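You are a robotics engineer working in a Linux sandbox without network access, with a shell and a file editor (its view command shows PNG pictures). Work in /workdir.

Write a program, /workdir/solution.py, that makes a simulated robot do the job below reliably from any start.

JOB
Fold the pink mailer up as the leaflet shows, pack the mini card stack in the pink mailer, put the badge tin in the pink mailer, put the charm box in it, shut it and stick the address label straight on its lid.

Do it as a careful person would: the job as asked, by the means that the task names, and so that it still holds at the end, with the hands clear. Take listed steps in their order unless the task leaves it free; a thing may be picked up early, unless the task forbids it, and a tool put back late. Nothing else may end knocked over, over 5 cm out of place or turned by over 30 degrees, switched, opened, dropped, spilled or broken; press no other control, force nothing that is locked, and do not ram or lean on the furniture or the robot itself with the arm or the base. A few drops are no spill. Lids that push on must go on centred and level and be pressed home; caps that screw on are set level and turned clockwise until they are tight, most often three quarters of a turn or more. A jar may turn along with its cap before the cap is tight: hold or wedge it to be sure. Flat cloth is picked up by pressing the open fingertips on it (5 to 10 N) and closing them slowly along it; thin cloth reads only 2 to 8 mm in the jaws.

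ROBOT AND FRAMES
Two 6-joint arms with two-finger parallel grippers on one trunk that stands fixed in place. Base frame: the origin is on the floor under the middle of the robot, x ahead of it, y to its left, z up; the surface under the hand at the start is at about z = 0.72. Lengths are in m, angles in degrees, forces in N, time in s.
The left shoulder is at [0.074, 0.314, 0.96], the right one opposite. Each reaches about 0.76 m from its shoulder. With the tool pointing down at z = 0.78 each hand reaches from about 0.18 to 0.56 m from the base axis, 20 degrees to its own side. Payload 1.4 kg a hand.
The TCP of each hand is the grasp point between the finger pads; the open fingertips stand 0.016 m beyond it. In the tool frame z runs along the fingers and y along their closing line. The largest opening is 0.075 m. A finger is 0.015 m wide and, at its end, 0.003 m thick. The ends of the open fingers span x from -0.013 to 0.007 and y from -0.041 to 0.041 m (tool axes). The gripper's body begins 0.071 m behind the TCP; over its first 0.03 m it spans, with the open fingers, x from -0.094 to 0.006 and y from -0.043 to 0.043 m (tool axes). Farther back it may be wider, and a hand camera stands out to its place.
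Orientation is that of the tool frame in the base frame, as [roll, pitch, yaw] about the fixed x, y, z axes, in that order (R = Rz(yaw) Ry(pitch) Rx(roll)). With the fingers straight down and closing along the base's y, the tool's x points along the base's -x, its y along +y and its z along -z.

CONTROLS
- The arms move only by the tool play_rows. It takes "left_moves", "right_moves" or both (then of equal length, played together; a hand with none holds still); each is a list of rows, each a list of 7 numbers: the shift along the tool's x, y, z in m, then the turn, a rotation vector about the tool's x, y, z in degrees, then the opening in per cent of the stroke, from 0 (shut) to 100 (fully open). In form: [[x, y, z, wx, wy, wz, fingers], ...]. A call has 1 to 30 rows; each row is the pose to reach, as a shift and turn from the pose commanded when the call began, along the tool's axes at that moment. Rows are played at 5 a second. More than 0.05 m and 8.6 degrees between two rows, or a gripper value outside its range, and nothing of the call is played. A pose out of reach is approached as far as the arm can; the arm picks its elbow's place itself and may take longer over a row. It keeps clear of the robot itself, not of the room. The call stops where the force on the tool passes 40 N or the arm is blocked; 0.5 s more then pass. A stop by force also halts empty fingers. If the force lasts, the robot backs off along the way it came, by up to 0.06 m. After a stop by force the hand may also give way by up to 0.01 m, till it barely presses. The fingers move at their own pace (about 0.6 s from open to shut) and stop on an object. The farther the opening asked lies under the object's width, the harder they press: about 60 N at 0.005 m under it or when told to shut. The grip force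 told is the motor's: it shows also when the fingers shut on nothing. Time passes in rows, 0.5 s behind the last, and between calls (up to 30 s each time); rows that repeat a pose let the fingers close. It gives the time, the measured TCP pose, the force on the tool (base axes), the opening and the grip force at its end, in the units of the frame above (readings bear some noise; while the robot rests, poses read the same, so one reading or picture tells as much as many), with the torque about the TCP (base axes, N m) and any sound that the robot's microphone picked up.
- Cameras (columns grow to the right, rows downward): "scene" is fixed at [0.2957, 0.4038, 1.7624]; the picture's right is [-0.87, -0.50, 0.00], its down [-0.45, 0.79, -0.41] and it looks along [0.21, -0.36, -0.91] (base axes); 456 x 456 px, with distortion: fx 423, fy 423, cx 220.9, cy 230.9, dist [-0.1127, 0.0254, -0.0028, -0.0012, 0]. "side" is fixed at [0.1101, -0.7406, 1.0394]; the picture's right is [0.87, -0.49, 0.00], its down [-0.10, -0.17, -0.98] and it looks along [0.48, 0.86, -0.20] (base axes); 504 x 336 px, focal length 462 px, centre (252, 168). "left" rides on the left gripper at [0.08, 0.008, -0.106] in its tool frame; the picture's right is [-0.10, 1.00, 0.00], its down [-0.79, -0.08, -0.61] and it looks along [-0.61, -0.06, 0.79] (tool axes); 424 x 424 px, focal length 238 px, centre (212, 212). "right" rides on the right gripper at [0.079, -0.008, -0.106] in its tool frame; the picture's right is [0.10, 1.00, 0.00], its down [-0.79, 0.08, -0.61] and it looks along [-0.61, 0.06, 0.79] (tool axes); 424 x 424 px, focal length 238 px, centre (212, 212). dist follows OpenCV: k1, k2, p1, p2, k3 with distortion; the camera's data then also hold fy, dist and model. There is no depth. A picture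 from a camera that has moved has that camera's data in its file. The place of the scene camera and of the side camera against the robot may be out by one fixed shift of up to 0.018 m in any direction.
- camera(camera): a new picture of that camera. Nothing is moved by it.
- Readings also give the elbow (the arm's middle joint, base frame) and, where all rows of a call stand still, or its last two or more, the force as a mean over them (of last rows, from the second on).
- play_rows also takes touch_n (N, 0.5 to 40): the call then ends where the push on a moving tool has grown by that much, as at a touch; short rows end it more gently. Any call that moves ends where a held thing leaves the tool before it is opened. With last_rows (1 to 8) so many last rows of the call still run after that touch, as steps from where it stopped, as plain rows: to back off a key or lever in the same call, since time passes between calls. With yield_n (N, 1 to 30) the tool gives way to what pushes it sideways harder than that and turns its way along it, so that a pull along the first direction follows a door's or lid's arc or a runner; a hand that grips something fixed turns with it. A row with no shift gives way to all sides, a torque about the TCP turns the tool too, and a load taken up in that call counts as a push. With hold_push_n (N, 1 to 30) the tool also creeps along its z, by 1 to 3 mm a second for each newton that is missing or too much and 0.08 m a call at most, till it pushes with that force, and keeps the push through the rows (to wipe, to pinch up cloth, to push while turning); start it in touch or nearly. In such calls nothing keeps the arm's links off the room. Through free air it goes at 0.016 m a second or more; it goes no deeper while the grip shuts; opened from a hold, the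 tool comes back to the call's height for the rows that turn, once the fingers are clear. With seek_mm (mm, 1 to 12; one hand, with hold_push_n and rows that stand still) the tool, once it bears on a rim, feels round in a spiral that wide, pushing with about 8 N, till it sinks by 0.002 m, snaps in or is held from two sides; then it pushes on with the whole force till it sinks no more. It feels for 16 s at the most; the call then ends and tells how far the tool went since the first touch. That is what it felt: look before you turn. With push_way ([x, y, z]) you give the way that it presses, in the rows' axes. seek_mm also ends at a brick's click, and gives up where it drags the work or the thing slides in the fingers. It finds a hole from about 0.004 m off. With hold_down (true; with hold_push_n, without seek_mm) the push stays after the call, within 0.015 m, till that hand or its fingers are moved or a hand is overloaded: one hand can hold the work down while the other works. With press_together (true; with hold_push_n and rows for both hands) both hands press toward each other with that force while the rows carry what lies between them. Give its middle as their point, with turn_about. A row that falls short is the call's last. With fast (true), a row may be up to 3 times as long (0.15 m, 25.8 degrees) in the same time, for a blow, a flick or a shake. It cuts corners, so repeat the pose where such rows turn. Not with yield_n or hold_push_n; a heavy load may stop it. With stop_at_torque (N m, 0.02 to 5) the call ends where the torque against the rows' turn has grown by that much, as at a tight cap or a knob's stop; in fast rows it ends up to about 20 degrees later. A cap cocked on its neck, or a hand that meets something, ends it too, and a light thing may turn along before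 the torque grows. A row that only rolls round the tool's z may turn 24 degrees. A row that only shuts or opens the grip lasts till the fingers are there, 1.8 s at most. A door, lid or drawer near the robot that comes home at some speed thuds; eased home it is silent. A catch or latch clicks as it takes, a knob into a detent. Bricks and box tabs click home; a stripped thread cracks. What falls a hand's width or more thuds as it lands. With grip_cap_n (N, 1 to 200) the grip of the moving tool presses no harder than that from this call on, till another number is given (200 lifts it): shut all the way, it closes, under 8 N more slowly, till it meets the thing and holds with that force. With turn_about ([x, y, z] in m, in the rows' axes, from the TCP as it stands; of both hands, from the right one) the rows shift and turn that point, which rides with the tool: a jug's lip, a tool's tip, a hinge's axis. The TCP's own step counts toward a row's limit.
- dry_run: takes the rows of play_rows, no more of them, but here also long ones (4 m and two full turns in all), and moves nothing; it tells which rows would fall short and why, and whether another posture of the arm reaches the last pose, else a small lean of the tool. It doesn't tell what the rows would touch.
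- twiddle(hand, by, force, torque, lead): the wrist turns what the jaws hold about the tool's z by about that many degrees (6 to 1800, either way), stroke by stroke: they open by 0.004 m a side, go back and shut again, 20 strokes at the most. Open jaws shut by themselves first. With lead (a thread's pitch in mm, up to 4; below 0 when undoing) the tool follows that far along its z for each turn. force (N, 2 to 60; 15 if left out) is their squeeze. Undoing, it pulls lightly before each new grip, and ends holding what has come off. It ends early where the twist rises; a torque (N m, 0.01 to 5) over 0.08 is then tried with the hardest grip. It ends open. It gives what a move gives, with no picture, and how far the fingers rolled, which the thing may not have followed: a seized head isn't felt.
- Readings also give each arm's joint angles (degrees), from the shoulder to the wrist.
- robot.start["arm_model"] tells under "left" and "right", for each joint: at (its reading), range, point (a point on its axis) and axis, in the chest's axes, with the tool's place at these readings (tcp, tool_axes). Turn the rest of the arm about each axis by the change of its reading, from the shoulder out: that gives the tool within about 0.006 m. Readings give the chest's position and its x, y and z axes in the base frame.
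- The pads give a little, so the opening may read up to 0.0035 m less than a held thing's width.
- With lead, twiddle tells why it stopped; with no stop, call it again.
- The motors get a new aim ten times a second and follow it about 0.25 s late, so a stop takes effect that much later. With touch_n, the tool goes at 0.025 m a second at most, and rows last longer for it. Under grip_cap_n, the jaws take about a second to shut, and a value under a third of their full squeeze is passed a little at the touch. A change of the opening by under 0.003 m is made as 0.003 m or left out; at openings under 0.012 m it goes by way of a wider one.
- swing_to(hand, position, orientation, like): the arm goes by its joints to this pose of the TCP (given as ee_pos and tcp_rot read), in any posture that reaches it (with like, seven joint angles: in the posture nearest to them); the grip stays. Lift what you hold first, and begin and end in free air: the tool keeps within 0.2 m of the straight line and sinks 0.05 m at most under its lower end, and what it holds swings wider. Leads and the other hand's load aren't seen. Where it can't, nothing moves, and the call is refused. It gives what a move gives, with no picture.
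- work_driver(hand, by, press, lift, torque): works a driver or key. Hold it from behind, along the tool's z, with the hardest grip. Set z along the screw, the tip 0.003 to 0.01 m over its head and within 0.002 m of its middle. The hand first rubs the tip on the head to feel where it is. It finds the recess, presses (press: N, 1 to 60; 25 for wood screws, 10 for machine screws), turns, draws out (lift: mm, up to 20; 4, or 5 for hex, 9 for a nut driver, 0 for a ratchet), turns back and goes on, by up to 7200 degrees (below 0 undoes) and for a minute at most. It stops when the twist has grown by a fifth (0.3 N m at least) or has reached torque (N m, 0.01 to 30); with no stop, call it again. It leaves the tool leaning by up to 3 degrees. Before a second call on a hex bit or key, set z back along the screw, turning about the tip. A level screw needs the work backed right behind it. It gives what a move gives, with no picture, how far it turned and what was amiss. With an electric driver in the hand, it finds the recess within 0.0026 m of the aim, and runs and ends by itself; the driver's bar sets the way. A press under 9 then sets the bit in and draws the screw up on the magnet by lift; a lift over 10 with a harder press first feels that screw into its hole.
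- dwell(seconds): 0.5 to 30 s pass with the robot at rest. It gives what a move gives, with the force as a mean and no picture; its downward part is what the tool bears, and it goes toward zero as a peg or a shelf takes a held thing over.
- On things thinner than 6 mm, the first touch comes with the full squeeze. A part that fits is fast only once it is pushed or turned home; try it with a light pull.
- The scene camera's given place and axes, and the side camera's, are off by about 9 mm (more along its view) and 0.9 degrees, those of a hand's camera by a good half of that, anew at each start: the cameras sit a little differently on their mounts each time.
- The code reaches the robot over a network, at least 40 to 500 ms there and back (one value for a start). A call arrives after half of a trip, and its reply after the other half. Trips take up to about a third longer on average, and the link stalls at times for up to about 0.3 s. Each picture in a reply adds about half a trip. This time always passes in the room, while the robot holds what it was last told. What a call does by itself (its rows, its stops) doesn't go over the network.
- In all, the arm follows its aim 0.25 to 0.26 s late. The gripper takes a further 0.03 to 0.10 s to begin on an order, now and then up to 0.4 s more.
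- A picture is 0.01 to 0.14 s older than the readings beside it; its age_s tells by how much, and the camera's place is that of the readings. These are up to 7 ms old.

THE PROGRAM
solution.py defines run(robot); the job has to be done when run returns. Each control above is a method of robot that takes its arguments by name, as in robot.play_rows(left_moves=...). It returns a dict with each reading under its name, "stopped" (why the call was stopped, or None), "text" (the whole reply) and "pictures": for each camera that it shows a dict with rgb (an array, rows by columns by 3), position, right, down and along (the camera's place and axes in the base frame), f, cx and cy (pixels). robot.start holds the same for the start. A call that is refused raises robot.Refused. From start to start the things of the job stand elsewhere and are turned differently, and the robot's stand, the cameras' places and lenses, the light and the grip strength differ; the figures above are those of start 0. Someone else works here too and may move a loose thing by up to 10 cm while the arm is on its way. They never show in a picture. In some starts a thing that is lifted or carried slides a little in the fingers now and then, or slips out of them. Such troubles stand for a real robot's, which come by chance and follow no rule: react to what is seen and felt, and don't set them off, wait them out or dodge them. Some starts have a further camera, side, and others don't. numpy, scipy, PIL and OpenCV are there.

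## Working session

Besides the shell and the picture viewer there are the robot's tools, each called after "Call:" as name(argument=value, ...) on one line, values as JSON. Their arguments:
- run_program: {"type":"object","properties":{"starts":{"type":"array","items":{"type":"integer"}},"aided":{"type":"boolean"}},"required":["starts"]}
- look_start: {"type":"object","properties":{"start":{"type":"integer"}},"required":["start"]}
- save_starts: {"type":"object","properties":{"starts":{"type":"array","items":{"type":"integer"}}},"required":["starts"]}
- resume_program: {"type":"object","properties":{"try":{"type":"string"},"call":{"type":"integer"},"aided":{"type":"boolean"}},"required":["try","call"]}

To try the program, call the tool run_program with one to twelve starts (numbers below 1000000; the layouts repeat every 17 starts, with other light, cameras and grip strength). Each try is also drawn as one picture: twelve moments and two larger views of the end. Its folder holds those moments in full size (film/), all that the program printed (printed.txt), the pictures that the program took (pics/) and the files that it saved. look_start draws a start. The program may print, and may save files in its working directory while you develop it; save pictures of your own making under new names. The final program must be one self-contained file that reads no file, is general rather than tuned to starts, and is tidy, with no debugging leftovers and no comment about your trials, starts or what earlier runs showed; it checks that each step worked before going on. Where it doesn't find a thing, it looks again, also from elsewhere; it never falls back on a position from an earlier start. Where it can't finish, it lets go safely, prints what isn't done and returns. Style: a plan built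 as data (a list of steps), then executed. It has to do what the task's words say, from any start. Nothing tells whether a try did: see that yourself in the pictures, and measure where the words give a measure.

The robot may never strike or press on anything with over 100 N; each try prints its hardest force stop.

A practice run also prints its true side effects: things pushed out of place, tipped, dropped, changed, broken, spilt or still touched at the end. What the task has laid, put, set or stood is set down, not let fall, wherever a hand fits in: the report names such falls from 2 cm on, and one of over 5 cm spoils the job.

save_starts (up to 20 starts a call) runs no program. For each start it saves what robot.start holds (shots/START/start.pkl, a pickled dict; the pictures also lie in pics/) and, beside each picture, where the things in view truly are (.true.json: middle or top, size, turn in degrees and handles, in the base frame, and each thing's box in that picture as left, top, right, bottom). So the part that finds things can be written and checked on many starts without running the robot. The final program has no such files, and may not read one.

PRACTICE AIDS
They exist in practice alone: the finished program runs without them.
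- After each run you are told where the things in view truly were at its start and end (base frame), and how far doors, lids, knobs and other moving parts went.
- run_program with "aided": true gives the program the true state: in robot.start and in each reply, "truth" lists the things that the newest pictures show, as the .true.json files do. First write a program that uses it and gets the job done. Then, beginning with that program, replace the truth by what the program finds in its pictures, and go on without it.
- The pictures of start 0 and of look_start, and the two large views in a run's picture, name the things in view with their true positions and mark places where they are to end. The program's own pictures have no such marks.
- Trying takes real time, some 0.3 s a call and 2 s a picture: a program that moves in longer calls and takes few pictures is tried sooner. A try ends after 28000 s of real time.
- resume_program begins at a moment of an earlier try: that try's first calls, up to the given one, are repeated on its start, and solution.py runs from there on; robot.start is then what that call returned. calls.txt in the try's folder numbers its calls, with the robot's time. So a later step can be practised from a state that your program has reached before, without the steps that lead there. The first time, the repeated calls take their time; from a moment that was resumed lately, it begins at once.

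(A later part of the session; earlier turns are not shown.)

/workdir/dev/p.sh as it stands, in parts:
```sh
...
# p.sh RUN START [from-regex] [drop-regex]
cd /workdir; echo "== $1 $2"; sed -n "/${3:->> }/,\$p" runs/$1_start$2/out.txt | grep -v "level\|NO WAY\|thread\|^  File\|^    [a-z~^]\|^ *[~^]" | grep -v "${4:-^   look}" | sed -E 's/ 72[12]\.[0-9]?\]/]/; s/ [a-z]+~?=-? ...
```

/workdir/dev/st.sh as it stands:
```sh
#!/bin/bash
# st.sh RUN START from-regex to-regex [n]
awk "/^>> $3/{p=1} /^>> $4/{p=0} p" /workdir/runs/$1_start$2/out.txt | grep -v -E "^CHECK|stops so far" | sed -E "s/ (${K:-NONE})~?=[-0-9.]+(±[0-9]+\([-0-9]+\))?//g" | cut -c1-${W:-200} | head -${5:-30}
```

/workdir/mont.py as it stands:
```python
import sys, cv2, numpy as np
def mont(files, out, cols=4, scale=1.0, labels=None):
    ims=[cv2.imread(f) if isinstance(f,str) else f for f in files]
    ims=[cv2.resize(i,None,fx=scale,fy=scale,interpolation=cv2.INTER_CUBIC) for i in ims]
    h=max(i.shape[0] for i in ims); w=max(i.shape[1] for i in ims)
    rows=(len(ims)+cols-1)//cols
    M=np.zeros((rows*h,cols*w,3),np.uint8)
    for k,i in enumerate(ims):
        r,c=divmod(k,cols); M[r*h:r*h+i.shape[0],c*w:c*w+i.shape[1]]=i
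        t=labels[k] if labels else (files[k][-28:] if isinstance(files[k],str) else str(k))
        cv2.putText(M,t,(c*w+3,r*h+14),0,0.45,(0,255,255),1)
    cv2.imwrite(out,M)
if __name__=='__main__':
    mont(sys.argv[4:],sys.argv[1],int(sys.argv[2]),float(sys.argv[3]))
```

```bash
cd /workdir; for s in 20 31 27 28 35 19 38; do echo "== $s"; awk '/^>> shut/{p=1} /^>> lay/{p=0} p' runs/051_start$s/out.txt | grep -E "^>>|TROUBLE|STOP| shut | back |then|done" | sed -E 's/ (fw|[lr][fb]e|[lr](ow|wt|iw))~?=[-0-9.]+//g; s/ err\[/ e[/; s/ +/ /g; s/stopped in//; s/; the commanded.*//' | awk '/ back /{sub(/\|.*/,""); next} {print}' | cut -c1-170 | head -${N:-14}; done
```

```text
== 20
>> shut the lid [58 min, cpu 111 s]
#659 t1396 shut tip[ 66.4 -10.1 184.2] e[-0. -0.1 0.5] F[5.8 0.9 1.4] w74.7 lag [3. 0.] | [399. -46. 721.] 7.0 0 llw=103 bw=89 rlw=103 tf=60
#661 t1398 shut tip[ 42.5 -9.7 165.1] e[ 0.3 0.3 -1.3] F[2.6 0.1 3.5] w74.7 lag [6. 1.] | [399. -46. 721.] 7.0 0 llw=103 bw=91 rlw=103 l=8.7 tf=83
#663 t1401 shut tip[ 14.4 -9.4 138.4] e[-2. 0.6 -2.7] F[2.8 0.4 3.4] w43.0 lag [8. 2.] | [399. -46. 721.] 8.0 0 llw=103 bw=91 rlw=103 l=11 tf=115
#665 t1403 shut tip[-13.7 -9.4 120.2] e[0.6 0.5 4.2] F[ 0.3 -1.1 4.4] w32.3 lag [11. 2.] | [399. -46. 721.] 8.0 0 llw=103 bw=91 rlw=103 l=38 tf=115
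#667 t1405 shut tip[-26.5 -9.1 93.7] e[-0.3 0.9 0.8] F[-2.8 -0.8 6.2] w31.9 lag [12. 2.] | [401. -44. 721.] 8.0 0 llw=103 bw=91 rlw=103 l=59 tf=115
#669 t1408 shut tip[-26.5 -7.2 81.7] e[12.2 2.9 9.5] F[-3. -1.4 3.8] w56.1 lag [31. 6.] | [401. -44. 721.] 8.0 0 llw=103 bw=91 rlw=103 l=64 tf=106
#671 t1409 shut tip[-42.1 -8.3 61.1] e[ 7.8 1.7 -2.3] F[0.4 1.2 3.6] w75.0 lag [33. 7.] | [397. -47. 721.] 7.0 0 llw=103 bw=91 rlw=103 l=91 tf=88
#678 t1424 done | [397. -47. 721.] 7.0 0 llw=103 bw~=91 rlw~=103 l=91 tf=88
CHECKPOINT #679 t1426 shut the lid
== 31
>> shut the lid [70 min, cpu 217 s]
#744 t1594 shut tip[ 66.5 -10.2 185. ] e[ 1. -0.2 1.2] F[5.1 0.7 1.3] w74.9 lag [3. 1.] | [386. -44. 721.] 6.0 0 rlw=103 bw=89 llw=103 tf=59
#746 t1596 shut tip[ 41.5 -9.1 165.8] e[ 0.1 0.9 -0.1] F[3.6 1.2 3.3] w74.9 lag [7. 1.] | [386. -44. 721.] 6.0 0 rlw=103 bw=91 llw=103 l=8.8 tf=83
#748 t1599 shut tip[ 14. -8.7 138.4] e[-2.2 1.3 -2.4] F[ 0.3 -0.3 4.3] w43.0 lag [9. 2.] | [388. -44. 721.] 6.0 0 rlw=103 bw=91 llw=103 l=11 tf=115
#750 t1601 shut tip[-11.1 -9.4 118.8] e[3.2 0.6 3.1] F[1.8 0.5 3.6] w34.4 lag [11. 2.] | [390. -44. 721.] 6.0 0 rlw=103 bw=91 llw=103 l=38 tf=115
#752 t1603 shut tip[-24.6 -10.7 92.9] e[ 1.6 -0.7 0.3] F[-3.3 -1. 5.7] w33.4 lag [11. 2.] | [390. -44. 721.] 6.0 0 rlw=103 bw=91 llw=103 l=59 tf=115
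#754 t1605 shut tip[-32.3 -8.2 74.2] e[6.4 1.8 2.6] F[-1.6 -0.9 2.9] w55.8 lag [22. 5.] | [390. -44. 721.] 6.0 0 rlw=103 bw=91 llw=103 l=74 tf=102
#756 t1606 shut tip[-43. -8.4 61. ] e[ 7. 1.7 -1.8] F[-0.5 -0.5 6.5] w75.0 lag [33. 7.] | [387. -46. 721.] 6.0 0 rlw=103 bw=91 llw=103 l=92 tf=88
#763 t1620 done | [387. -46. 721.] 6.0 0 rlw~=103 bw~=91 llw=102 l=91 tf=88
CHECKPOINT #764 t1622 shut the lid
== 27
>> shut the lid [60 min, cpu 140 s]
#701 t1410 shut tip[ 65. -9.1 184.1] e[1.2 0.9 0.8] F[5.8 1.3 2.2] w75.0 lag [3. 0.] | [393. -50. 721.] 1.0 0 bw=89 llw=103 rlw=102 tf=61
#703 t1412 shut tip[ 42.7 -8.5 165.3] e[3.4 1.4 0.2] F[ 2.6 -0.8 2.3] w75.0 lag [9. 1.] | [393. -50. 721.] 1.0 0 bw=91 llw=103 l=7.8 rlw~=102 tf=84
#705 t1414 shut tip[ 16.1 -8.3 139.4] e[-0.3 1.7 -1.7] F[4.9 1.9 2.5] w43.0 lag [10. 2.] | [393. -50. 721.] 1.0 0 bw=91 llw=103 l=10 rlw~=102 tf=115
 STOP #706  row 6 (right hand): the held thing left the tool
 TROUBLE a move ended early ( row 6 (right hand): the held thing left the tool
#708 t1418 then | [395. -50. 721.] 1.0 0 bw=91 llw=103 l=35 rlw~=102 tf=113
>> shut the lid [62 min, cpu 146 s]
#728 t1461 shut tip[ 12.1 -8.3 154.6] e[ 0.8 1.6 -0. ] F[-0.2 0.5 1.6] w74.7 lag [7. 1.] | [ 430. -160. 721.] -9.0 0 bw=91 llw=102 l=27 rlw=101 tf=66
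#730 t1462 shut tip[ -1.9 -8.4 137. ] e[-0.3 1.6 -0.2] F[4.1 2.8 1.3] w74.7 lag [3. 1.] | [ 430. -160. 721.] -9.0 0 bw=91 llw=102 l=37 rlw=101 tf=79
#732 t1464 shut tip[ -2.1 -9.9 124.5] e[-3.1 -0. -0.9] F[-5.8 -3.1 1.9] w44.9 lag [12. 2.] | [ 430. -160. 721.] -9.0 0 bw=91 llw=102 l=34 rlw=101 tf=106
#734 t1466 shut tip[-12.9 -9.4 113.7] e[0.3 0.5 0.4] F[0.4 2. 1.7] w32.9 lag [5. 2.] | [ 430. -160. 721.] -9.0 0 bw=91 llw=102 l=41 rlw=101 tf=113
#736 t1468 shut tip[-24.9 -9.2 91.7] e[-0.4 0.8 1.1] F[-0.8 -0.6 2.6] w33.1 lag [6. 1.] | [ 430. -160. 721.] -9.0 0 bw=91 llw=102 l=59 rlw=101 tf=113
#738 t1470 shut tip[-32.8 -10. 71.8] e[ 5.1 -0.1 2.2] F[-1.6 -2.1 3.3] w55.9 lag [16. 4.] | [ 431. -160. 721.] -9.0 0 bw=91 llw=102 l=74 rlw=100 tf=102
== 28
>> shut the lid [57 min, cpu 122 s]
#697 t1372 shut tip[ 72.5 -9.2 182.7] e[ 1.1 0.8 -0.5] F[6.6 0.2 1.7] w74.8 lag [4. 0.] | [387. -50. 721.] 11.0 0 bw=89 rlw=102 l=-0.5 tf=60 llw=103
#699 t1374 shut tip[ 45.3 -8.3 166.5] e[ 1.4 1.7 -0.5] F[ 4.4 -0. 2.5] w74.8 lag [8. 1.] | [387. -50. 721.] 11.0 0 bw=91 rlw=102 l=10 tf=78 llw=103
#701 t1376 shut tip[ 18.7 -8.2 140.5] e[ 2.4 1.8 -0.5] F[ 4.3 -0.5 4.7] w43.2 lag [11. 2.] | [387. -50. 721.] 11.0 0 bw=91 rlw=102 l=9 tf=115 llw=103
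 STOP #702  row 5 (right hand): the held thing left the tool
 TROUBLE a move ended early ( row 5 (right hand): the held thing left the tool
#704 t1380 then | [388. -50. 721.] 11.0 0 bw=91 rlw=102 l=31 tf=115 llw=103
>> shut the lid [59 min, cpu 125 s]
#722 t1418 shut tip[ 29.9 -10.2 162.8] e[-0.1 -0.3 1. ] F[2. 1.1 2.6] w74.2 lag [8. 1.] | [373. -39. 721.] 10.0 0 bw=91 rlw=102 l=15 tf=70 llw=103
#724 t1420 shut tip[ 16.9 -10.3 148.4] e[ 0.5 -0.3 0.2] F[4.4 2.5 1.5] w74.2 lag [1. 1.] | [373. -39. 721.] 10.0 0 bw=91 rlw=102 l=24 tf=82 llw=103
#726 t1422 shut tip[ 11.8 -11.3 138.2] e[-3.7 -1.3 -0.2] F[-5.7 -1.8 1.7] w43.6 lag [11. 1.] | [373. -39. 721.] 10.0 0 bw=91 rlw=102 l=21 tf=108 llw=103
#728 t1424 shut tip[-14.5 -10.7 114.6] e[-0.9 -0.7 0.6] F[2.3 1.2 2.2] w32.8 lag [6. 0.] | [373. -39. 721.] 10.0 0 bw=91 rlw=102 l=41 tf=115 llw=103
#730 t1425 shut tip[-26.5 -11.7 91.8] e[-1.4 -1.6 0.6] F[-2.1 1.5 4.8] w33.0 lag [11. 1.] | [373. -39. 721.] 10.0 0 bw=91 rlw=102 l=59 tf=115 llw=103
#732 t1427 shut tip[-27.8 -9.2 75.2] e[10.5 0.7 4.8] F[-0.6 -0.8 3.6] w56.0 lag [23. 5.] | [373. -39. 721.] 10.0 0 bw=91 rlw=102 l=68 tf=104 llw=103
== 35
>> shut the lid [60 min, cpu 171 s]
#714 t1383 shut tip[ 68.7 -11.5 180.7] e[ 1.7 -1.5 -2.5] F[3.8 1. 1.5] w74.5 lag [6. 1.] | [397. -55. 721.] 7.0 0 bw=90 llw=102 rlw=102 tf=61
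#716 t1385 shut tip[ 44.4 -10.7 165.1] e[ 3.1 -0.7 -0.2] F[4.9 0.5 2.2] w74.5 lag [8. 2.] | [397. -55. 721.] 7.0 0 bw=91 llw=102 l=9 rlw=102 tf=83
#718 t1387 shut tip[ 16.3 -10.5 140.1] e[-0. -0.4 -0.4] F[4.1 1.2 3.4] w44.1 lag [10. 2.] | [397. -55. 721.] 7.0 0 bw=91 llw=101 l=8.0 rlw=102 tf=115
 STOP #719  row 6 (right hand): the held thing left the tool
 TROUBLE a move ended early ( row 6 (right hand): the held thing left the tool
#721 t1391 then | [397. -54. 721.] 7.0 0 bw=91 llw=101 l=32 rlw=102 tf=115
 STOP #724  row 4 (right hand): the force on the tool passed its limit at 40 N (the readings are from after the stop)
 STOP #727  row 5 (right hand): the force on the tool passed its limit at 44 N (the readings are from after the stop)
>> shut the lid [62 min, cpu 175 s]
 TROUBLE the mailer has moved
#740 t1421 then | [ 422. -126. 721.] 18.0 0 bw=91 llw=101 l=33 rlw~=102 tf=68
>> shut the lid [63 min, cpu 178 s]
#757 t1450 shut tip[ 3.3 -9.8 147.7] e[-1. 0.3 -0.7] F[-0.8 0.5 1.4] w75.0 lag [6. 1.] | [ 421. -126. 721.] 18.0 0 bw=91 llw=101 l=33 rlw=102 tf=69
== 19
>> shut the lid [59 min, cpu 121 s]
#678 t1367 shut tip[ 70. -9.9 182.1] e[ 1.1 -0. -1.8] F[ 4.5 0.3 -0.5] w74.6 lag [6. 1.] | [383. -71. 721.] 7.0 0 bw=89 l=-0.5 rlw=103 llw=103 tf=60
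#680 t1369 shut tip[ 44.8 -9. 166.9] e[2.4 0.9 0.3] F[2.6 0.4 2.1] w74.6 lag [8. 1.] | [383. -71. 721.] 7.0 0 bw=91 l=9 rlw=103 llw=103 tf=78
#682 t1371 shut tip[ 17.2 -9.1 141.2] e[ 0.5 0.9 -0.2] F[2.7 0.1 4. ] w43.8 lag [10. 2.] | [383. -71. 721.] 7.0 0 bw=90 l=7.8 rlw=103 llw=103 tf=115
 STOP #683  row 7 (right hand): the held thing left the tool
 TROUBLE a move ended early ( row 7 (right hand): the held thing left the tool
#685 t1375 then | [385. -70. 721.] 8.0 0 bw=91 l=36 rlw=103 llw=103 tf=115
>> shut the lid [61 min, cpu 125 s]
 TROUBLE the arms cannot get at the work
#693 t1393 then | [ 410. -305. 721.] -26.0 0 bw~=91 l=19 rlw=102 llw=102 tf=69
>> shut the lid [62 min, cpu 133 s]
 TROUBLE the arms cannot get at the work
#698 t1412 then | [ 410. -305. 721.] -26.0 0 bw~=91 l=19 rlw=102 llw=102 tf=69
SKIP shut the lid
== 38
>> shut the lid [60 min, cpu 132 s]
#672 t1382 shut tip[ 68.1 -9.8 183.5] e[1.3 0.2 0.2] F[ 2.3 -0.6 1.3] w74.7 lag [3. 1.] | [399. -46. 721.] 8.0 0 rlw=103 bw=89 llw=102 tf=61
#674 t1383 shut tip[ 42.4 -9.4 165.7] e[3. 0.7 0.7] F[3.6 0.6 2.3] w74.7 lag [9. 2.] | [399. -46. 721.] 8.0 0 rlw=103 bw=91 llw=102 l=9.0 tf=82
#676 t1386 shut tip[ 17. -9.1 140.1] e[ 0.8 0.9 -1. ] F[3.2 0.1 2.3] w43.9 lag [11. 2.] | [399. -46. 721.] 8.0 0 rlw=103 bw=91 llw=102 l=9.0 tf=115
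 STOP #677  row 5 (right hand): the held thing left the tool
 TROUBLE a move ended early ( row 5 (right hand): the held thing left the tool
#679 t1390 then | [399. -46. 721.] 8.0 0 rlw=103 bw=91 llw=102 l=30 tf=115
>> shut the lid [62 min, cpu 135 s]
#697 t1429 shut tip[ 32.4 -10.1 164.5] e[ 0.5 0.1 -0.1] F[5.1 1.3 1. ] w75.0 lag [3. 1.] | [416. -79. 721.] 4.0 0 rlw=103 bw=91 llw=102 l=14 tf=70
#699 t1431 shut tip[ 19.9 -9.6 150.6] e[2. 0.6 1.4] F[3.7 1.7 2.3] w75.0 lag [3. 1.] | [416. -79. 721.] 4.0 0 rlw=103 bw=91 llw=102 l=21 tf=80
#701 t1433 shut tip[ 13.4 -10.6 138. ] e[-2.9 -0.4 -1.4] F[-5.5 -1.3 1. ] w43.0 lag [10. 1.] | [416. -79. 721.] 4.0 0 rlw=103 bw=91 llw=102 l=19 tf=108
#703 t1435 shut tip[-11.4 -9.3 117.9] e[2.3 1. 3.4] F[2.1 0.6 2.4] w33.4 lag [10. 1.] | [416. -79. 721.] 4.0 0 rlw=103 bw=91 llw=102 l=38 tf=113
#705 t1437 shut tip[-24.5 -10.3 93.9] e[ 0.8 -0.1 2.3] F[-1.1 -0.7 5.8] w33.8 lag [14. 1.] | [416. -79. 721.] 4.0 0 rlw=103 bw=91 llw=102 l=56 tf=114
#707 t1439 shut tip[-30.4 -9.5 74.2] e[7.9 0.7 3.4] F[-1.3 -0.3 4.2] w56.6 lag [22. 5.] | [416. -79. 721.] 4.0 0 rlw=103 bw=91 llw=102 l=70 tf=104
```

```bash
cd /workdir; export K="l|tf|llw|rlw|[lr][fb]e|rwt|low|row|lwt|fw|bw"; for s in 19 31 33; do echo "== $s";  W=170 dev/st.sh 051 $s 'pack' 'fold the left wing' 80 | grep -E "^>>|look|LOOK|found|TROUBLE|things|grip|down" | sed -E 's/ +/ /g' | cut -c1-130; done
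```

```text
== 19
>> pack the mini card stack [44 min, cpu 105 s]
 found #519 mini card stack 0.68 [-2.1 -4.7 1. ]
#523 t1053 grip tip[240. 237. 4.1] err[ 0.8 -2.4 0.8] F[0.8 0.7 1.4] w53.6 lag [5. 0.] | [382. -92. 722.] 14.0 0 liw=92 riw~=84
 look #527 29 0.29 d[-3. -0.2 1.1 0.1 -1. 0.6] moved[ 0.1 -0.1 -0. ] ±4.1 liw=87±4(92) riw=90±4(84)
 look #528 10 1.00 d[-3.1 0.3 1.7 0.1 -1.1 0.7] moved[-0. 0.3 0. ] ±4.2 liw=87±4(92) riw=90±4(84)
 look #528 45 0.01 d[108.8 15.1 3.9 0.1 -1.1 1.8] moved[112. 14. 1.2] ±4.5 liw=87±4(92) riw=90±4(84)
 LOOK FAILED
#532 t1067 down tip[ 6.1 0.1 12.9] err[-0.8 0.2 0.5] F[-0.6 0.1 1.9] w53.6 lag [9. 1.] | [381. -92. 722.] 14.0 0 liw=92 riw=84
 found #537 mini card stack 0.31 False
 TROUBLE the mini card stack is not seen in the mailer
 look #539 54 0.95 d[-2. 0.6 1.7 0.1 -1.1 0.5] moved[-0.9 1.2 -0.1] ±3.4 liw=87±4(92) riw=90±4(84)
 look #542 92 0.56 d[-1.8 0.7 -0.2 -0.1 -0.2 0.7] moved[0.2 0. 0.2] ±2.0 liw=87±4(92) riw=90±4(84)
 look #543 28 0.96 d[-2.1 0.8 1.7 0.1 -1.1 0.3] moved[-0.1 0.2 -0.2] ±3.9 liw=87±4(92) riw=90±4(84)
 look #543 92 0.56 d[-1.8 0.7 -0.2 -0. -0.2 0.7] moved[ 0.2 -0.2 0.3] ±2.0 liw=87±4(92) riw=90±4(84)
>> pack the badge tin [46 min, cpu 107 s]
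 found #548 badge tin 1.0 [ -3.9 -0.1 -79.1]
#552 t1098 grip tip[154. 207.4 3. ] err[ 0.4 0.5 -2. ] F[-2.2 1.6 1.1] w50.4 lag [4. 1.] | [380. -92. 721.] 14.0 0 liw=92 riw~=84
 look #558 64 0.51 d[-1.8 0.1 0.5 0.4 -0.8 0.5] moved[ 0.3 -0.7 0.2] ±2.7 liw=87±4(92) riw=90±4(84)
 look #559 9 1.00 d[-2.1 0.9 1.7 0.1 -1.1 0.4] moved[0. 0. 0.] ±4.2 liw=87±4(92) riw=90±4(84)
 look #559 14 0.13 d[-13.5 -56.9 1.4 -0.3 -1.1 32.5] moved[-11.7 -57.7 32.2] ±4.4 liw=87±4(92) riw=90±4(84)
 LOOK FAILED
#563 t1117 down tip[ 6.1 0.7 27.5] err[-0.8 0.7 -0.7] F[0.4 0. 1.1] w50.2 lag [7. 1.] | [380. -92. 721.] 14.0 0 liw=92 riw=84
 found #568 badge tin 1.0 [ -1.9 -0.5 -79.7]
 things mcs[ 5. 6. 11.] -90/0 bt[ 3. -2. 27.] -10/0 cb[ 60. 219. 14.] -84/0 al[ -57. -435. 75.] 64/0
>> pack the charm box [47 min, cpu 109 s]
 found #572 charm box 0.8 [-5.4 3.8 0.8]
#576 t1138 grip tip[ 57.6 224.2 4.9] err[-1.4 1.5 -2. ] F[0.1 0.9 1. ] w41.6 lag [3. 0.] | [380. -92. 721.] 14.0 0 liw=92 riw~=84
 look #581 52 0.44 d[-2.4 0.5 0.5 0.3 -0.8 0.2] moved[-0.3 -0.3 -0.2] ±2.6 liw=87±4(92) riw=90±4(84)
 look #582 10 1.00 d[-2.1 0.8 1.7 0.1 -1.1 0.3] moved[ 0. -0. 0.] ±4.2 liw=87±4(92) riw=90±4(84)
 look #582 47 0.01 d[109.8 12.9 3.9 0.1 -1.1 1.2] moved[112. 11.4 0.9] ±4.5 liw=87±4(92) riw=90±4(84)
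 LOOK FAILED
#586 t1155 down tip[ 6.8 0.5 44.8] err[-0.1 0.5 1.2] F[-0.7 -0.6 1.6] w41.6 lag [9. 1.] | [380. -92. 721.] 14.0 0 liw=92 riw=84
 found #591 charm box 0.78 [-1.7 2. 1.4]
 things mcs[ 5. 6. 11.] -90/0 bt[ 3. -2. 27.] -9/0 cb[ 4. -6. 43.] -89/0 al[ -57. -435. 75.] 64/0
== 31
>> pack the mini card stack [56 min, cpu 204 s]
 found #602 mini card stack 0.68 [ 3.1 -3.1 1.1]
#606 t1304 grip tip[ 53.6 499.3 9.9] err[-0.1 -0.4 -1.2] F[-1.9 -0.7 0.7] w53.4 lag [3. 0.] | [380. -51. 721.] 5.0 0 riw~=85 liw=9
 look #610 42 0.63 d[ 1.9 1. 0. 0.1 -0.1 0.5] moved[-0.4 0.6 0.9] ±3.3 liw=90±4(93)
 look #611 0 0.00 d[ 2.3 0.4 0. 0. -0. -0.3] moved[ 0. 0. -0.] ±4.5 liw=90±4(93)
 look #611 1 1.00 d[-1.4 2.4 0. 0. -0. 0.1] moved[-3.7 1.9 0.4] ±4.3 liw=90±4(93)
 LOOK FAILED
#615 t1319 down tip[ 8.2 -2.4 19.1] err[ 1.1 -2.3 5.5] F[-0.3 -0.8 3.1] w53.1 lag [13. 1.] | [381. -50. 721.] 5.0 0 riw=85 liw=93
 found #620 mini card stack 0.56 [ 1.3 -6.3 -0.4]
 things mcs[ 9. -1. 11.] 89/0 bt[ 62. 408. 14.] -18/0 cb[ 19. 324. 14.] -13/0 al[ 111. -278. 75.] 87/0
>> pack the badge tin [58 min, cpu 205 s]
 found #624 badge tin 1.0 [ 0.9 -3.8 -80.1]
#628 t1341 grip tip[ 58.3 406.4 7.8] err[-1.4 -0.7 -2.7] F[ 1. -1.7 1.6] w50.4 lag [4. 1.] | [381. -48. 721.] 5.0 0 riw~=85 liw=93
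 look #632 65 0.57 d[-1. -2. 0.7 -0.1 -0. -0.6] moved[-2. 0.5 -0.3] ±2.7 liw=90±4(93)
 look #633 5 0.71 d[ 1. -2. -0. -0. -0. -0.3] moved[0. 0.5 0.1] ±4.3 liw=90±4(93)
 look #633 5 0.80 d[ 0.7 0.3 0. 0. -0. 2.2] moved[-0.3 2.8 2.6] ±4.3 liw=90±4(93)
 LOOK FAILED
#637 t1356 down tip[ 7.5 1.8 26.8] err[ 0.4 1.8 -2. ] F[ 1.1 -2.2 0.3] w50.2 lag [6. 0.] | [381. -48. 721.] 5.0 0 riw=85 liw=93
 found #642 badge tin 1.0 [ 0.4 -1.8 -79.3]
 things mcs[ 9. -2. 11.] -90/0 bt[ 7. -6. 27.] -10/0 cb[ 13. 323. 14.] -12/0 al[ 115. -277. 75.] 88/0
>> pack the charm box [59 min, cpu 207 s]
 found #646 charm box 0.57 [-5.1 0.7 -0.8]
#650 t1375 grip tip[ 9.4 326.6 7.8] err[-2.1 -0.5 -2.1] F[-1.9 0.1 0.1] w41.4 lag [2. 0.] | [382. -47. 721.] 4.0 0 riw~=85 liw=93
 look #654 49 0.75 d[-0.2 -1.3 0.2 -0.2 0.1 0.5] moved[-0.2 2.1 -0.1] ±2.6 liw=90±4(93) riw=85±4(85)
#656 t1388 down tip[ 6.1 0.5 43.7] err[-0.9 0.6 0.1] F[-1. -0.7 1.6] w41.4 lag [8. 1.] | [382. -47. 721.] 4.0 0 riw=85 liw=93
 found #661 charm box 0.79 [ 1.7 -8.5 -0.7]
 things mcs[ 9. -2. 11.] -90/0 bt[ 7. -6. 27.] -9/0 cb[ 5. -8. 43.] -87/0 al[ 115. -277. 75.] 88/0
== 33
>> pack the mini card stack [44 min, cpu 115 s]
 found #558 mini card stack 0.33 False
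 found #564 mini card stack 0.78 [ 1.4 -0.6 -0. ]
#568 t1106 grip tip[ 82.8 142.8 7.3] err[ 0.9 -2.4 0.1] F[-0.5 0.3 1.3] w54.0 lag [5. 1.] | [445. -59. 721.] 14.0 0 liw=97 riw~=85
 look #573 45 0.47 d[-2.2 0.3 -0.5 0.4 -0.3 0.6] moved[-0.1 -0. 0. ] ±3.6 liw=97±5(97) riw=90±4(85)
 look #574 2 1.00 d[-2.1 0.4 2.4 0.1 -0.6 0.5] moved[ 0. 0. -0.] ±4.4 liw=97±5(97) riw=90±4(85)
 look #574 10 0.37 d[ -4.1 -35.4 2.3 0.1 -0.6 -0.3] moved[ -2.3 -35.8 -0.9] ±4.5 liw=97±5(97) riw=90±4(85)
 LOOK FAILED
#578 t1124 down tip[ 6.7 0.7 11.9] err[-0.2 0.3 0.1] F[ 1.2 -3.8 1.9] w54.0 lag [9. 1.] | [445. -59. 721.] 14.0 0 liw=97 riw=85
 found #583 mini card stack 0.36 False
 TROUBLE the mini card stack is not seen in the mailer
 look #585 7 0.99 d[ 0.1 0.9 2.4 0.1 -0.6 0.5] moved[ 0. 0. -0.] ±4.1 liw=97±5(97) riw=90±4(85)
 look #585 7 0.99 d[ 0.1 0.9 2.4 0.1 -0.6 0.5] moved[ 0. 0. -0.] ±4.1 liw=97±5(97) riw=90±4(85)
 look #585 7 0.97 d[-0. 2.6 2.4 0.1 -0.6 -0.2] moved[-0.1 1.8 -0.7] ±4.0 liw=97±5(97) riw=90±4(85)
 LOOK FAILED
 look #589 91 0.70 d[-1.1 1.9 0.7 -0.2 -0.1 0.1] moved[-1.1 1. -0.4] ±2.1 liw=97±5(97) riw=90±4(85)
>> pack the badge tin [46 min, cpu 118 s]
 found #594 badge tin 1.0 [ -2.4 -2.2 -90. ]
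 found #597 badge tin 1.0 [ -2.3 0.1 -90. ]
#601 t1158 grip tip[ 59.4 237.1 7.8] err[-3. -0.1 -1.9] F[ 1.3 0.4 -0.4] w51.2 lag [6. 1.] | [443. -60. 721.] 14.0 0 liw=97 riw~=8
 look #605 48 0.64 d[-3.8 1.9 -0.4 0. -0.2 0.6] moved[-2.7 0.1 0.4] ±3.1 liw=97±5(97) riw=90±4(85)
#607 t1171 down tip[ 6.2 1.8 26.4] err[-0.7 1.5 -1.7] F[-2.1 2.9 -0.1] w50.4 lag [6. 1.] | [443. -60. 721.] 14.0 0 liw=97 riw=85
 found #612 badge tin 1.0 [-1. -3. 61.6]
 things mcs[ 6. 6. 11.] -89/0 bt[ 2. 4. 27.] 29/0 cb[ 99. 326. 14.] -8/0 al[-173. -416. 75.] 88/0
>> pack the charm box [48 min, cpu 121 s]
 found #616 charm box 0.57 [-6.4 -0.7 -0.8]
 found #620 charm box 0.64 [-6.8 -2.3 -0.8]
#624 t1192 grip tip[101. 322.3 9.7] err[ 3.1 -0.4 -0. ] F[0.7 1.2 0.9] w41.6 lag [4. 1.] | [443. -60. 721.] 14.0 0 liw=97 riw~=85
 look #628 50 0.68 d[-4. 2.1 -0.4 -0. -0.2 0.5] moved[-0.2 0.2 -0.1] ±2.5 liw=97±5(97) riw=90±4(85)
#630 t1205 down tip[ 7.5 1.5 43.8] err[0.6 1.1 0.3] F[0.2 0.1 0.8] w41.6 lag [8. 1.] | [443. -60. 721.] 14.0 0 liw=97 riw=85
 found #635 charm box 0.8 [-0.5 -0.2 -0.5]
 things mcs[ 6. 6. 11.] -89/0 bt[ 2. 4. 27.] 29/0 cb[ 3. 0. 43.] -89/0 al[-173. -416. 75.] 88/0
```

```bash
cd /workdir; ls runs/051_start19/pics | sed -n '1,400p' | tr '\n' ' ' | cut -c1-600; echo; python3 mont.py v/a.png 4 0.75 runs/051_start19/look_0527.jpg runs/051_start19/look_0528.jpg runs/051_start19/look_0542.jpg runs/051_start19/look_0558.jpg runs/051_start31/look_0610.jpg runs/051_start33/look_0573.jpg runs/051_start33/look_0585.jpg runs/051_start33/look_0589.jpg
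```

```text
000_left.json 000_left.png 000_right.json 000_right.png 000_scene.json 000_scene.png 000_side.json 000_side.png 003_scene.json 003_scene.png 004_scene.json 004_scene.png 005_scene.json 005_scene.png 010_left.json 010_left.png 014_left.json 014_left.png 018_left.json 018_left.png 021_left.json 021_left.png 025_left.json 025_left.png 029_left.json 029_left.png 033_left.json 033_left.png 038_right.json 038_right.png 042_right.json 042_right.png 046_right.json 046_right.png 050_right.json 050_right.png 054_right.json 054_right.png 058_right.json 058_right.png 062_right.json 062_right.png 065_scene
```

View /workdir/v/a.png

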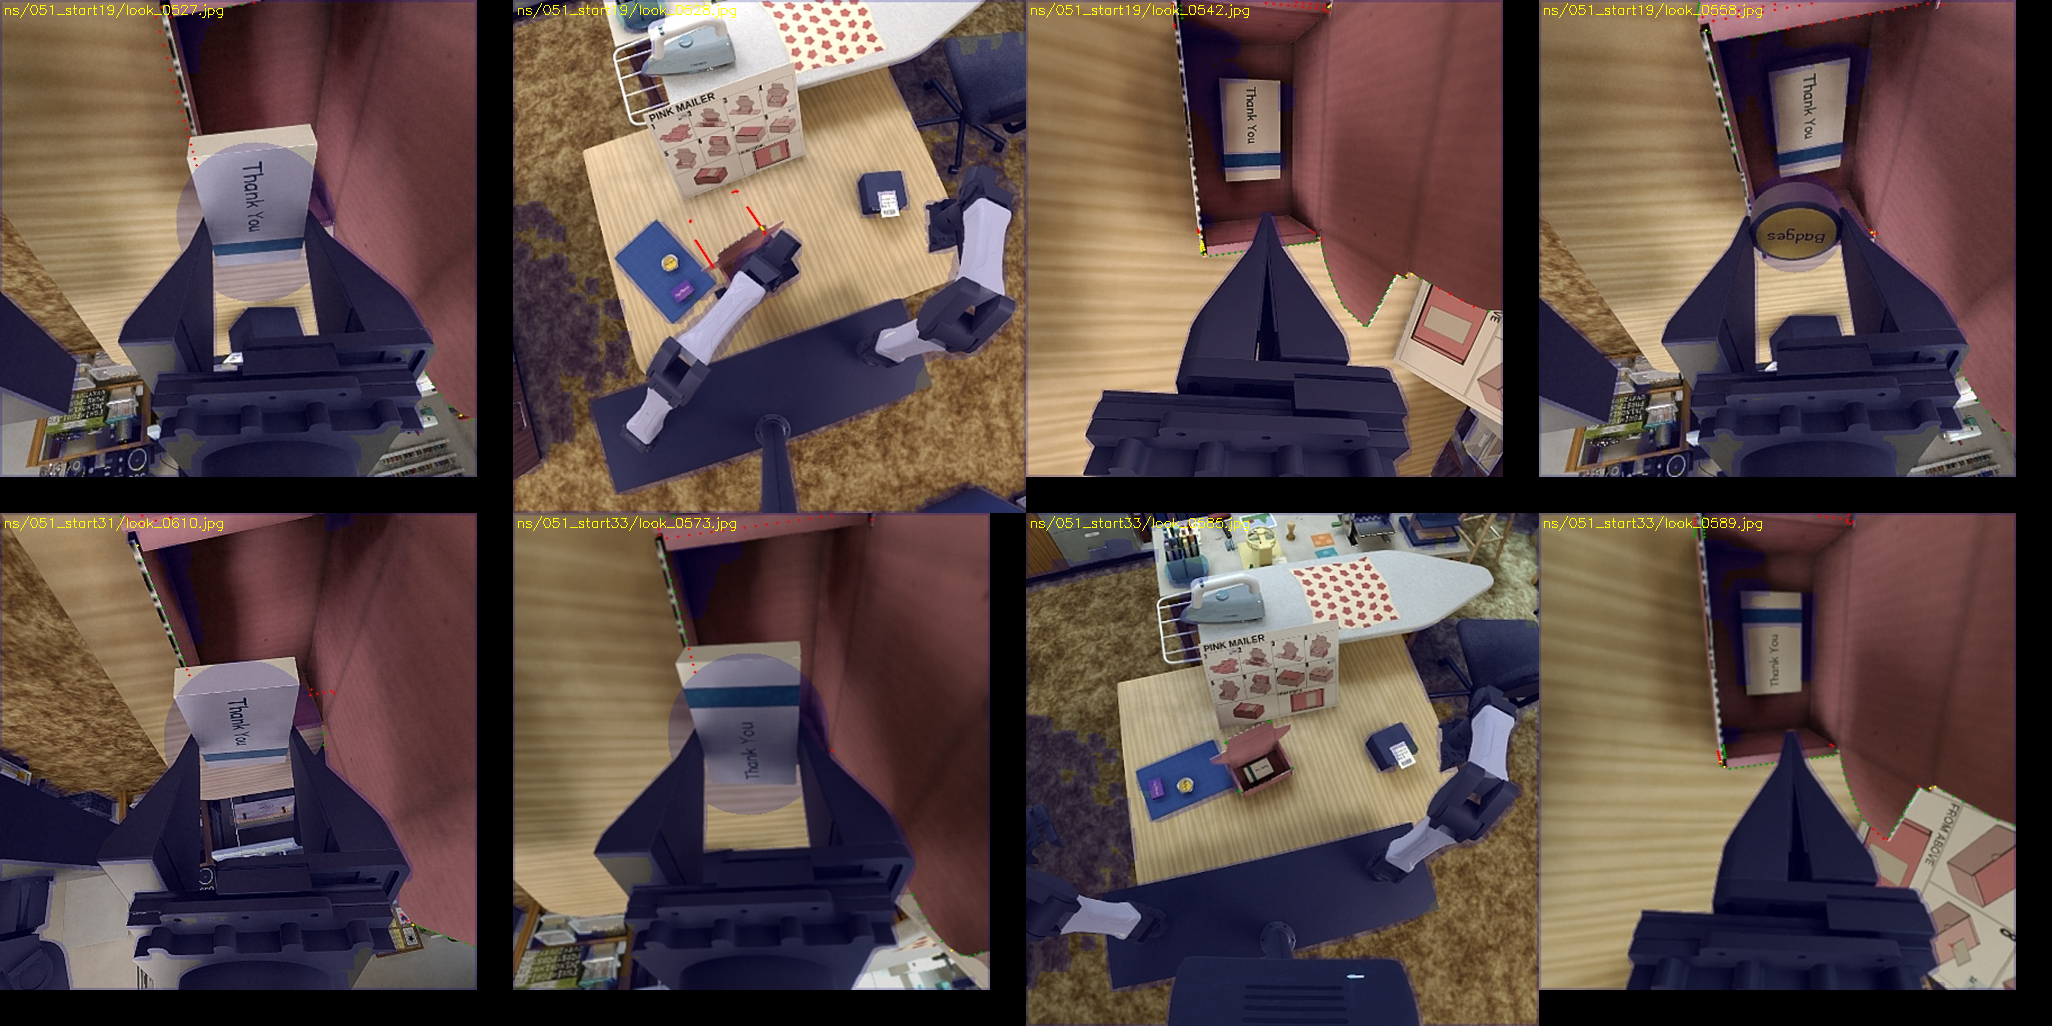

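```bash
cd /workdir; export K="l|tf|llw|rlw|[lr][fb]e|rwt|low|row|lwt|fw|bw|liw|riw"; for s in 25 38 27; do echo "== $s";  W=170 dev/st.sh 051 $s 'pack' 'fold the left wing' 80 | grep -E "^>>|LOOK|found|TROUBLE|things|grip|down|STOP|SOUND" | sed -E 's/ +/ /g' | cut -c1-130; done; for s in 85 35 19 20 38 74 25 27 28 30 31 33; do grep -h " down tip" runs/051_start$s/out.txt | tail -3 | sed -E 's/.*err\[([^]]*)\] F\[([^]]*)\].*/\1/' | awk '{printf "%s  ", $3}'; echo -n "| "; done
```

```text
== 25
>> pack the mini card stack [55 min, cpu 182 s]
 found #644 mini card stack 0.73 [-0.4 -9. 0.1]
 found #647 mini card stack 0.71 [-2.3 1.4 0.8]
#651 t1383 grip tip[-153.4 257.1 7.7] err[-2.2 -0.3 -1.8] F[-0.5 0.4 2.8] w53.5 lag [4. 1.] | [439. -94. 721.] -14.0 0
 SOUND #656 ['the left forearm leant on something, up to 4 N']
#657 t1396 down tip[21.7 -7.2 31.7] err[14.9 -7.3 18.9] F[-1.1 0. 2.2] w53.5 lag [33. 4.] | [440. -94. 726.] -15.0 5
 SOUND #658 ['the left forearm leant on something, up to 4 N']
 found #662 mini card stack 0.6 [-1.1 -6.6 0.4]
 things mcs[ 20. -16. 11.] -90/0 bt[-71. 308. 14.] -77/0 cb[ 24. 314. 14.] -73/0 al[ 120. -405. 75.] -41/0
>> pack the badge tin [57 min, cpu 184 s]
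 found #666 badge tin 1.0 [ -4.3 -5.2 -71.4]
 found #669 badge tin 1.0 [ -3.1 -2.9 -71.4]
#673 t1419 grip tip[-76.1 305. 8.4] err[ 0.4 -0.2 -1.4] F[-0.6 -1.6 0.1] w50.6 lag [2. 0.] | [438. -93. 721.] -14.0 0
#679 t1431 down tip[11.8 -3.2 36.2] err[ 4.9 -3.3 7.5] F[-1.7 1.1 1.1] w50.6 lag [18. 2.] | [439. -93. 722.] -15.0 1
 found #684 badge tin 1.0 [ -1. -4.8 -71.5]
 things mcs[ 20. -15. 11.] -89/0 bt[10. -7. 27.] -18/0 cb[ 17. 314. 14.] -72/0 al[ 126. -403. 75.] -40/0
>> pack the charm box [58 min, cpu 186 s]
 found #689 charm box 0.82 [-1.1 2.5 1. ]
 found #692 charm box 0.8 [-0.5 -4.5 1.3]
#696 t1455 grip tip[ 18.7 312.3 6.2] err[-1.7 0.4 -3.2] F[-4.7 -0.6 2.1] w41.3 lag [6. 1.] | [439. -93. 721.] -15.0 0
#702 t1467 down tip[ 5.4 -0.3 42.8] err[-1.5 -0.4 -0.8] F[-4.4 2.4 1.1] w41.3 lag [8. 1.] | [439. -93. 721.] -15.0 0
 found #707 charm box 0.8 [1.5 0.2 0.4]
 things mcs[ 20. -15. 11.] -89/0 bt[10. -7. 27.] -18/0 cb[ 2. -3. 43.] -90/0 al[ 126. -403. 75.] -40/0
== 38
>> pack the mini card stack [44 min, cpu 118 s]
 found #511 mini card stack 0.69 [-1.7 -9.4 -0. ]
#515 t1050 grip tip[191.6 364.4 -0.2] err[-3.8 -2.4 -2.2] F[-1.9 -1.1 0. ] w46.7 lag [5. 1.] | [396. -48. 721.] 6.0 0
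 TROUBLE the mini card stack is not in the fingers
>> pack the mini card stack [45 min, cpu 119 s]
 found #528 mini card stack 0.71 [-2.5 -8.9 -0. ]
#532 t1078 grip tip[188.8 418. 3.8] err[-1.9 -1.8 -1.7] F[ 2.2 1.4 -0.4] w53.6 lag [7. 1.] | [396. -48. 721.] 6.0 0
 LOOK FAILED
#541 t1094 down tip[ 6.9 1.2 12.1] err[ 0. 0.9 -0.2] F[-0.1 -0.3 0.4] w53.6 lag [7. 1.] | [396. -48. 723.] 6.0 1
 found #546 mini card stack 0.39 False
 TROUBLE the mini card stack is not seen in the mailer
>> pack the badge tin [47 min, cpu 122 s]
 found #557 badge tin 1.0 [ -2.7 -4.1 -80. ]
#561 t1129 grip tip[111.9 359.9 7.7] err[-0.3 -1.2 0.1] F[-1.5 0.6 0.7] w50.6 lag [4. 0.] | [395. -48. 721.] 7.0 0
#567 t1142 down tip[ 6.5 2. 27.4] err[-0.4 1.7 -0.7] F[-0.8 -0. -0.2] w50.4 lag [7. 0.] | [395. -48. 721.] 7.0 0
 found #572 badge tin 1.0 [ -0.1 -2.1 -79.8]
 things mcs[ 7. 6. 11.] -90/0 bt[ 6. -2. 27.] -9/0 cb[ 20. 404. 14.] 80/0 al[ 71. -400. 75.] 84/0
>> pack the charm box [49 min, cpu 124 s]
 found #577 charm box 0.8 [-2.6 -6.4 0.3]
#581 t1163 grip tip[ 21.4 400.8 5. ] err[-1.9 1.5 -2.1] F[-0.9 -0.1 1.8] w41.4 lag [5. 1.] | [395. -48. 721.] 6.0 0
#587 t1176 down tip[ 6.9 0.1 43.9] err[ 0.1 -0.2 0.3] F[ 0.7 -0.2 1. ] w41.4 lag [8. 1.] | [395. -48. 721.] 6.0 0
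 found #592 charm box 0.8 [ 0.5 -0.1 0.4]
 things mcs[ 7. 6. 11.] -90/0 bt[ 6. -2. 27.] -9/0 cb[ 5. -4. 43.] -89/0 al[ 71. -400. 75.] 84/0
== 27
>> pack the mini card stack [46 min, cpu 125 s]
 found #563 mini card stack 0.72 [-0.6 -0.5 0.8]
#567 t1131 grip tip[-38.3 434.9 8. ] err[-1.3 0.5 -1.5] F[ 1.2 -0.8 2.8] w53.6 lag [5. 1.] | [390. -52. 721.] 0.0 0
#573 t1144 down tip[ 6.8 0.3 13.4] err[-0.2 0.1 1. ] F[ 0.2 -0.6 1.2] w53.6 lag [9. 1.] | [390. -52. 723.] 0.0 1
 found #578 mini card stack 0.51 [ 0.4 -5.8 -0. ]
 things mcs[ 7. 0. 11.] -90/0 bt[ 57. 432. 14.] 67/0 cb[138. 383. 14.] 72/0 al[ -7. -254. 75.] 79/0
>> pack the badge tin [48 min, cpu 129 s]
 found #582 badge tin 1.0 [ -3.3 -0.9 -79.5]
#586 t1162 grip tip[ 51.4 435.3 7.6] err[ 0.3 1. -1.5] F[ 0.9 0.3 -0.1] w50.6 lag [3. 0.] | [388. -50. 721.] 0.0 0
#592 t1175 down tip[ 6.9 -0.9 28.9] err[-0.1 -1.1 0.7] F[-1.2 -0.4 0.3] w50.4 lag [9. 1.] | [388. -50. 722.] 0.0 0
 found #597 badge tin 1.0 [ 0.4 -3.3 -79.9]
 things mcs[ 7. 0. 11.] -90/0 bt[ 7. -7. 27.] -10/0 cb[138. 383. 14.] 72/0 al[ -7. -254. 75.] 79/0
>> pack the charm box [49 min, cpu 131 s]
 found #602 charm box 0.8 [-2.4 -6.4 0.9]
#606 t1196 grip tip[133.3 378.3 7.8] err[-1.2 -1.1 -1.5] F[-2.1 -0.6 1.6] w41.4 lag [7. 1.] | [388. -50. 721.] 0.0 0
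#613 t1210 down tip[ 6. 0. 45.5] err[-1. -0.2 1.9] F[-0.4 0.3 3.1] w41.4 lag [10. 1.] | [388. -50. 721.] 0.0 0
 found #618 charm box 0.77 [1.3 0.8 0.3]
 things mcs[ 7. 0. 11.] -90/0 bt[ 8. -8. 27.] -10/0 cb[ 6. -10. 43.] -90/0 al[ -7. -254. 75.] 79/0
6.5  6.5  0.3  | 4.  -0.2  0.3  | 0.5  -0.7  1.2  | -0.8  -0.5  0.8  | -0.2  -0.7  0.3  | -0.6  0.3  -1.3  | 18.9  7.5  -0.8  | 1.  0.7  1.9  | -0.7  -0.4  1.1  | -0.8  -0.3  -0.2  | 5.5  -2.  0.1  | 0.1  -1.7  0.3  | 
```

```bash
cd /workdir; export K="tf|llw|rlw|[lr][fb]e|rwt|low|row|lwt|fw|bw|liw|riw"; for s in 38 35 20 27; do echo "== $s";  W=190 dev/st.sh 051 $s 'lay the' 'zzz' 80 | grep -E "^>>|LOOK|found|TROUBLE|things|label|laid|pinned|look|STOP|SOUND|peeled" | sed -E 's/ +/ /g; s/mcs.* al/al/' | cut -c1-130 | head -19; done
```

```text
== 38
>> lay the label on the lid [64 min, cpu 138 s]
 found #720 address label 0.82 [ 0.9 1.7 -0.3]
#726 t1475 peeled tip[ 26.2 -359.4 139.8] err[-1. 0. -1.2] F[ 0. 0.7 -1.7] w0.0 lag [8. 1.] | [415. -79. 721.] 4.0 0 l=91
 look #730 143 0.63 d[ 1.4 -0.4 1.9 -0.5 0.1 -0.2] moved[-1.8 1. 0.3] ±2.0 l=90±2(91)
 label in hand 0.18921178008248607 False
 TROUBLE the label is not in the fingers
 look #737 142 0.73 d[ 1.7 -4.2 2. -0.5 0.1 0. ] moved[ 0.2 -3.9 0.2] ±2.6 l=90±4(91)
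 look #740 104 0.89 d[ 1.3 -3.7 1.4 -0.5 -0. -0.1] moved[-0.3 0.6 -0.1] ±2.7 l=90±4(91)
>> lay the label on the lid [66 min, cpu 140 s]
 found #743 address label 0.11 False
 TROUBLE the address label is not seen
 look #770 138 0.79 d[ 1.7 -12.6 1.6 -0.5 -0. 0.3] moved[ 0.4 -8.9 0.3] ±4.6 l=90±4(91)
 look #773 118 0.78 d[ 2.4 -7.8 1. -0.1 -0.1 -0. ] moved[ 2.4 -7.8 -0. ] ±3.7 l=90±4(91)
>> lay the label on the lid [68 min, cpu 151 s]
 found #777 address label 0.1 False
 TROUBLE the address label is not seen
SKIP lay the label on the lid
>> press the label on [70 min, cpu 162 s]
 look #803 139 0.64 d[ 1.7 -2.3 1.7 -0. 0. 0. ] moved[ 1.7 -2.3 0. ] ±2.0 l=89±2(91)
== 35
>> lay the label on the lid [65 min, cpu 181 s]
 found #780 address label 0.84 [1.3 0.4 0. ]
#786 t1496 peeled tip[ -31.7 -291. 141.1] err[-0.3 -0.9 -1.9] F[-0.5 -0.2 -2.2] w0.6 lag [9. 1.] | [ 421. -127. 721.] 18.0 0 l=91
 look #791 154 0.71 d[ 1.3 -0.6 0.6 -1.3 0.9 -0.2] moved[ 1.2 0.2 -0.8] ±1.1 l=85±1(91)
 label in hand 0.37775826063032025 False
 TROUBLE the label is not in the fingers
 look #798 104 0.97 d[ 1.1 -1.1 0.7 -1.3 1. 0.4] moved[-0.1 -0.4 0.6] ±3.3 l=85±4(91)
 look #801 72 0.85 d[-0.3 -2.1 0.7 -1. 0.7 0.4] moved[-1.5 -1.1 0. ] ±4.8 l=85±4(91)
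>> lay the label on the lid [67 min, cpu 183 s]
 found #804 address label 0.71 [ 2.6 -1.7 4.4]
#810 t1548 peeled tip[ -48. -287. 139.2] err[-1.4 -0.9 0.4] F[-1.6 -0.6 -1.3] w0.6 lag [7. 1.] | [ 421. -127. 721.] 18.0 0 l=91
 look #814 146 0.61 d[ 0. -0.7 -0.4 -0.8 0.7 0.7] moved[0.4 1.4 0.3] ±1.6 l=88±1(91)
 label in hand 0.7504767182783529 [ 0.8 -0.5 0. -0. -0. -3.7]
#817 t1561 laid tip[-33.1 -20.4 70.3] err[-2.9 -0.2 -4.4] F[-1.4 -1.7 2.7] w0.6 lag [5. 1.] | [ 422. -127. 721.] 18.0 0 l=91
#819 t1564 pinned tip[ 23.4 -20.7 71.7] err[ 1.3 -1.7 -0. ] F[ 3.2 -3.3 2.9] w0.0 lag [30. 4.] | [ 422. -127. 721.] 18.0 0 l=92
 things al[-12. -16. 64.] -89/3
>> press the label on [70 min, cpu 185 s]
 look #829 223 0.68 d[ 1.6 -0.3 1.4 -0.2 0.1 0.4] moved[ 1.5 0.4 -0.3] ±1.1 l=90±3(92)
 look #835 102 0.91 d[ 1.1 -0.6 1.4 -0.2 0.1 0.7] moved[-0.2 0.6 0.3] ±3.3 l=89±4(92)
== 20
>> lay the label on the lid [60 min, cpu 114 s]
 found #682 address label 0.88 [-1.6 1.2 -0.1]
#688 t1445 peeled tip[-111.6 -448.3 146.5] err[0.4 1.9 4.4] F[-0.1 -0.6 -1.8] w0.1 lag [5. 1.] | [397. -47. 721.] 7.0 0 l~=91
 look #694 160 0.51 d[ 1.5 -0.5 0.9 -0.3 0.2 -0.2] moved[ 0. -1. -0.1] ±2.2 l=89±2(91)
 look #695 58 1.00 d[ 1.4 -0.3 0.5 -0.2 0.2 -0.2] moved[-0.1 -0.8 -0.2] ±3.2 l=88±4(91)
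 look #695 162 0.51 d[ 1.6 -0.7 0.5 -0.3 0.2 -0.1] moved[ 0.2 -0.3 0.1] ±2.4 l=88±2(91)
 label in hand 0.7177849801923409 [ 8.8 -0.9 -0. 0. 0. 0.7]
#698 t1466 laid tip[-40.1 -19.3 73.2] err[-2. -1.6 -1.1] F[-0. 0.5 2.5] w0.1 lag [3. 0.] | [397. -47. 721.] 7.0 0 l=92
#700 t1468 pinned tip[ 18.7 -19.6 68.3] err[-1.9 -0.8 0.6] F[-0.2 -0.3 4.8] w0.0 lag [27. 4.] | [397. -47. 721.] 7.0 0 l=92
 things al[-11. -19. 64.] -89/3
>> press the label on [63 min, cpu 116 s]
 look #709 229 0.60 d[ 0.7 0. 1.4 -0.1 0.1 -0.5] moved[-0.7 0.3 -0.3] ±1.1 l=89±2(92)
 look #715 72 0.97 d[ 1.7 -0.7 1.4 -0.1 0.1 -0.3] moved[0.1 0.4 0.1] ±3.2 l=89±4(92)
 label on lid 0.7457460055076 [-10.1 -0.6 -0. 0. 0. 1.5]
 things al[-10. -19. 63.] -89/3
== 27
>> lay the label on the lid [64 min, cpu 150 s]
 found #753 address label 0.55 [-0.1 0.9 1.5]
#759 t1509 peeled tip[ -68.1 -144.5 135.6] err[ 0.2 2.4 -7.6] F[ 1.1 -1.8 -1.6] w0.2 lag [18. 1.] | [ 430. -159. 721.] -9.0 0 l=92
 look #763 81 0.39 d[ 0.4 -1.7 -0.2 0.1 0.5 0.3] moved[-0.5 1.2 0.4] ±2.2 l=89±2(92)
 look #764 74 0.61 d[ 0.7 -2.9 1.3 0. 0.3 0.3] moved[-0.2 0.1 0.5] ±3.0 l=87±4(92)
 look #764 76 0.40 d[ 0.3 -1.7 -0.3 0.1 0.5 0.3] moved[-0.3 1.2 0. ] ±2.4 l=89±2(92)
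 label in hand 0.7185136459807937 [ 6.4 1.1 0. 0. -0. 0.5]
#767 t1523 laid tip[-35.2 -18.5 75.1] err[-0.5 1.2 -1.4] F[-0.2 0.6 1.1] w0.2 lag [3. 0.] | [ 430. -159. 721.] -9.0 0 l=92
#769 t1526 pinned tip[ 21.4 -17.6 67.9] err[-1.1 1.4 -1.2] F[-1.6 -1.7 5. ] w0.0 lag [16. 2.] | [ 430. -159. 721.] -9.0 0 l=92
 things al[ -9. -23. 64.] 85/3
>> press the label on [66 min, cpu 152 s]
 look #778 217 0.67 d[ 0.4 -0.8 0.1 -0.2 0. -0.1] moved[-0.3 2.1 -0.4] ±1.5 l=88±2(92)
 look #784 63 0.89 d[ 1.1 -2.7 0.1 -0.2 0. -0.4] moved[ 0.9 -2.9 -0.2] ±4.3 l=86±4(92)
 label on lid 0.6898422258802588 [-9.9 2.1 0. -0. 0. -6.4]
 things al[ -9. -22. 64.] 85/3
```

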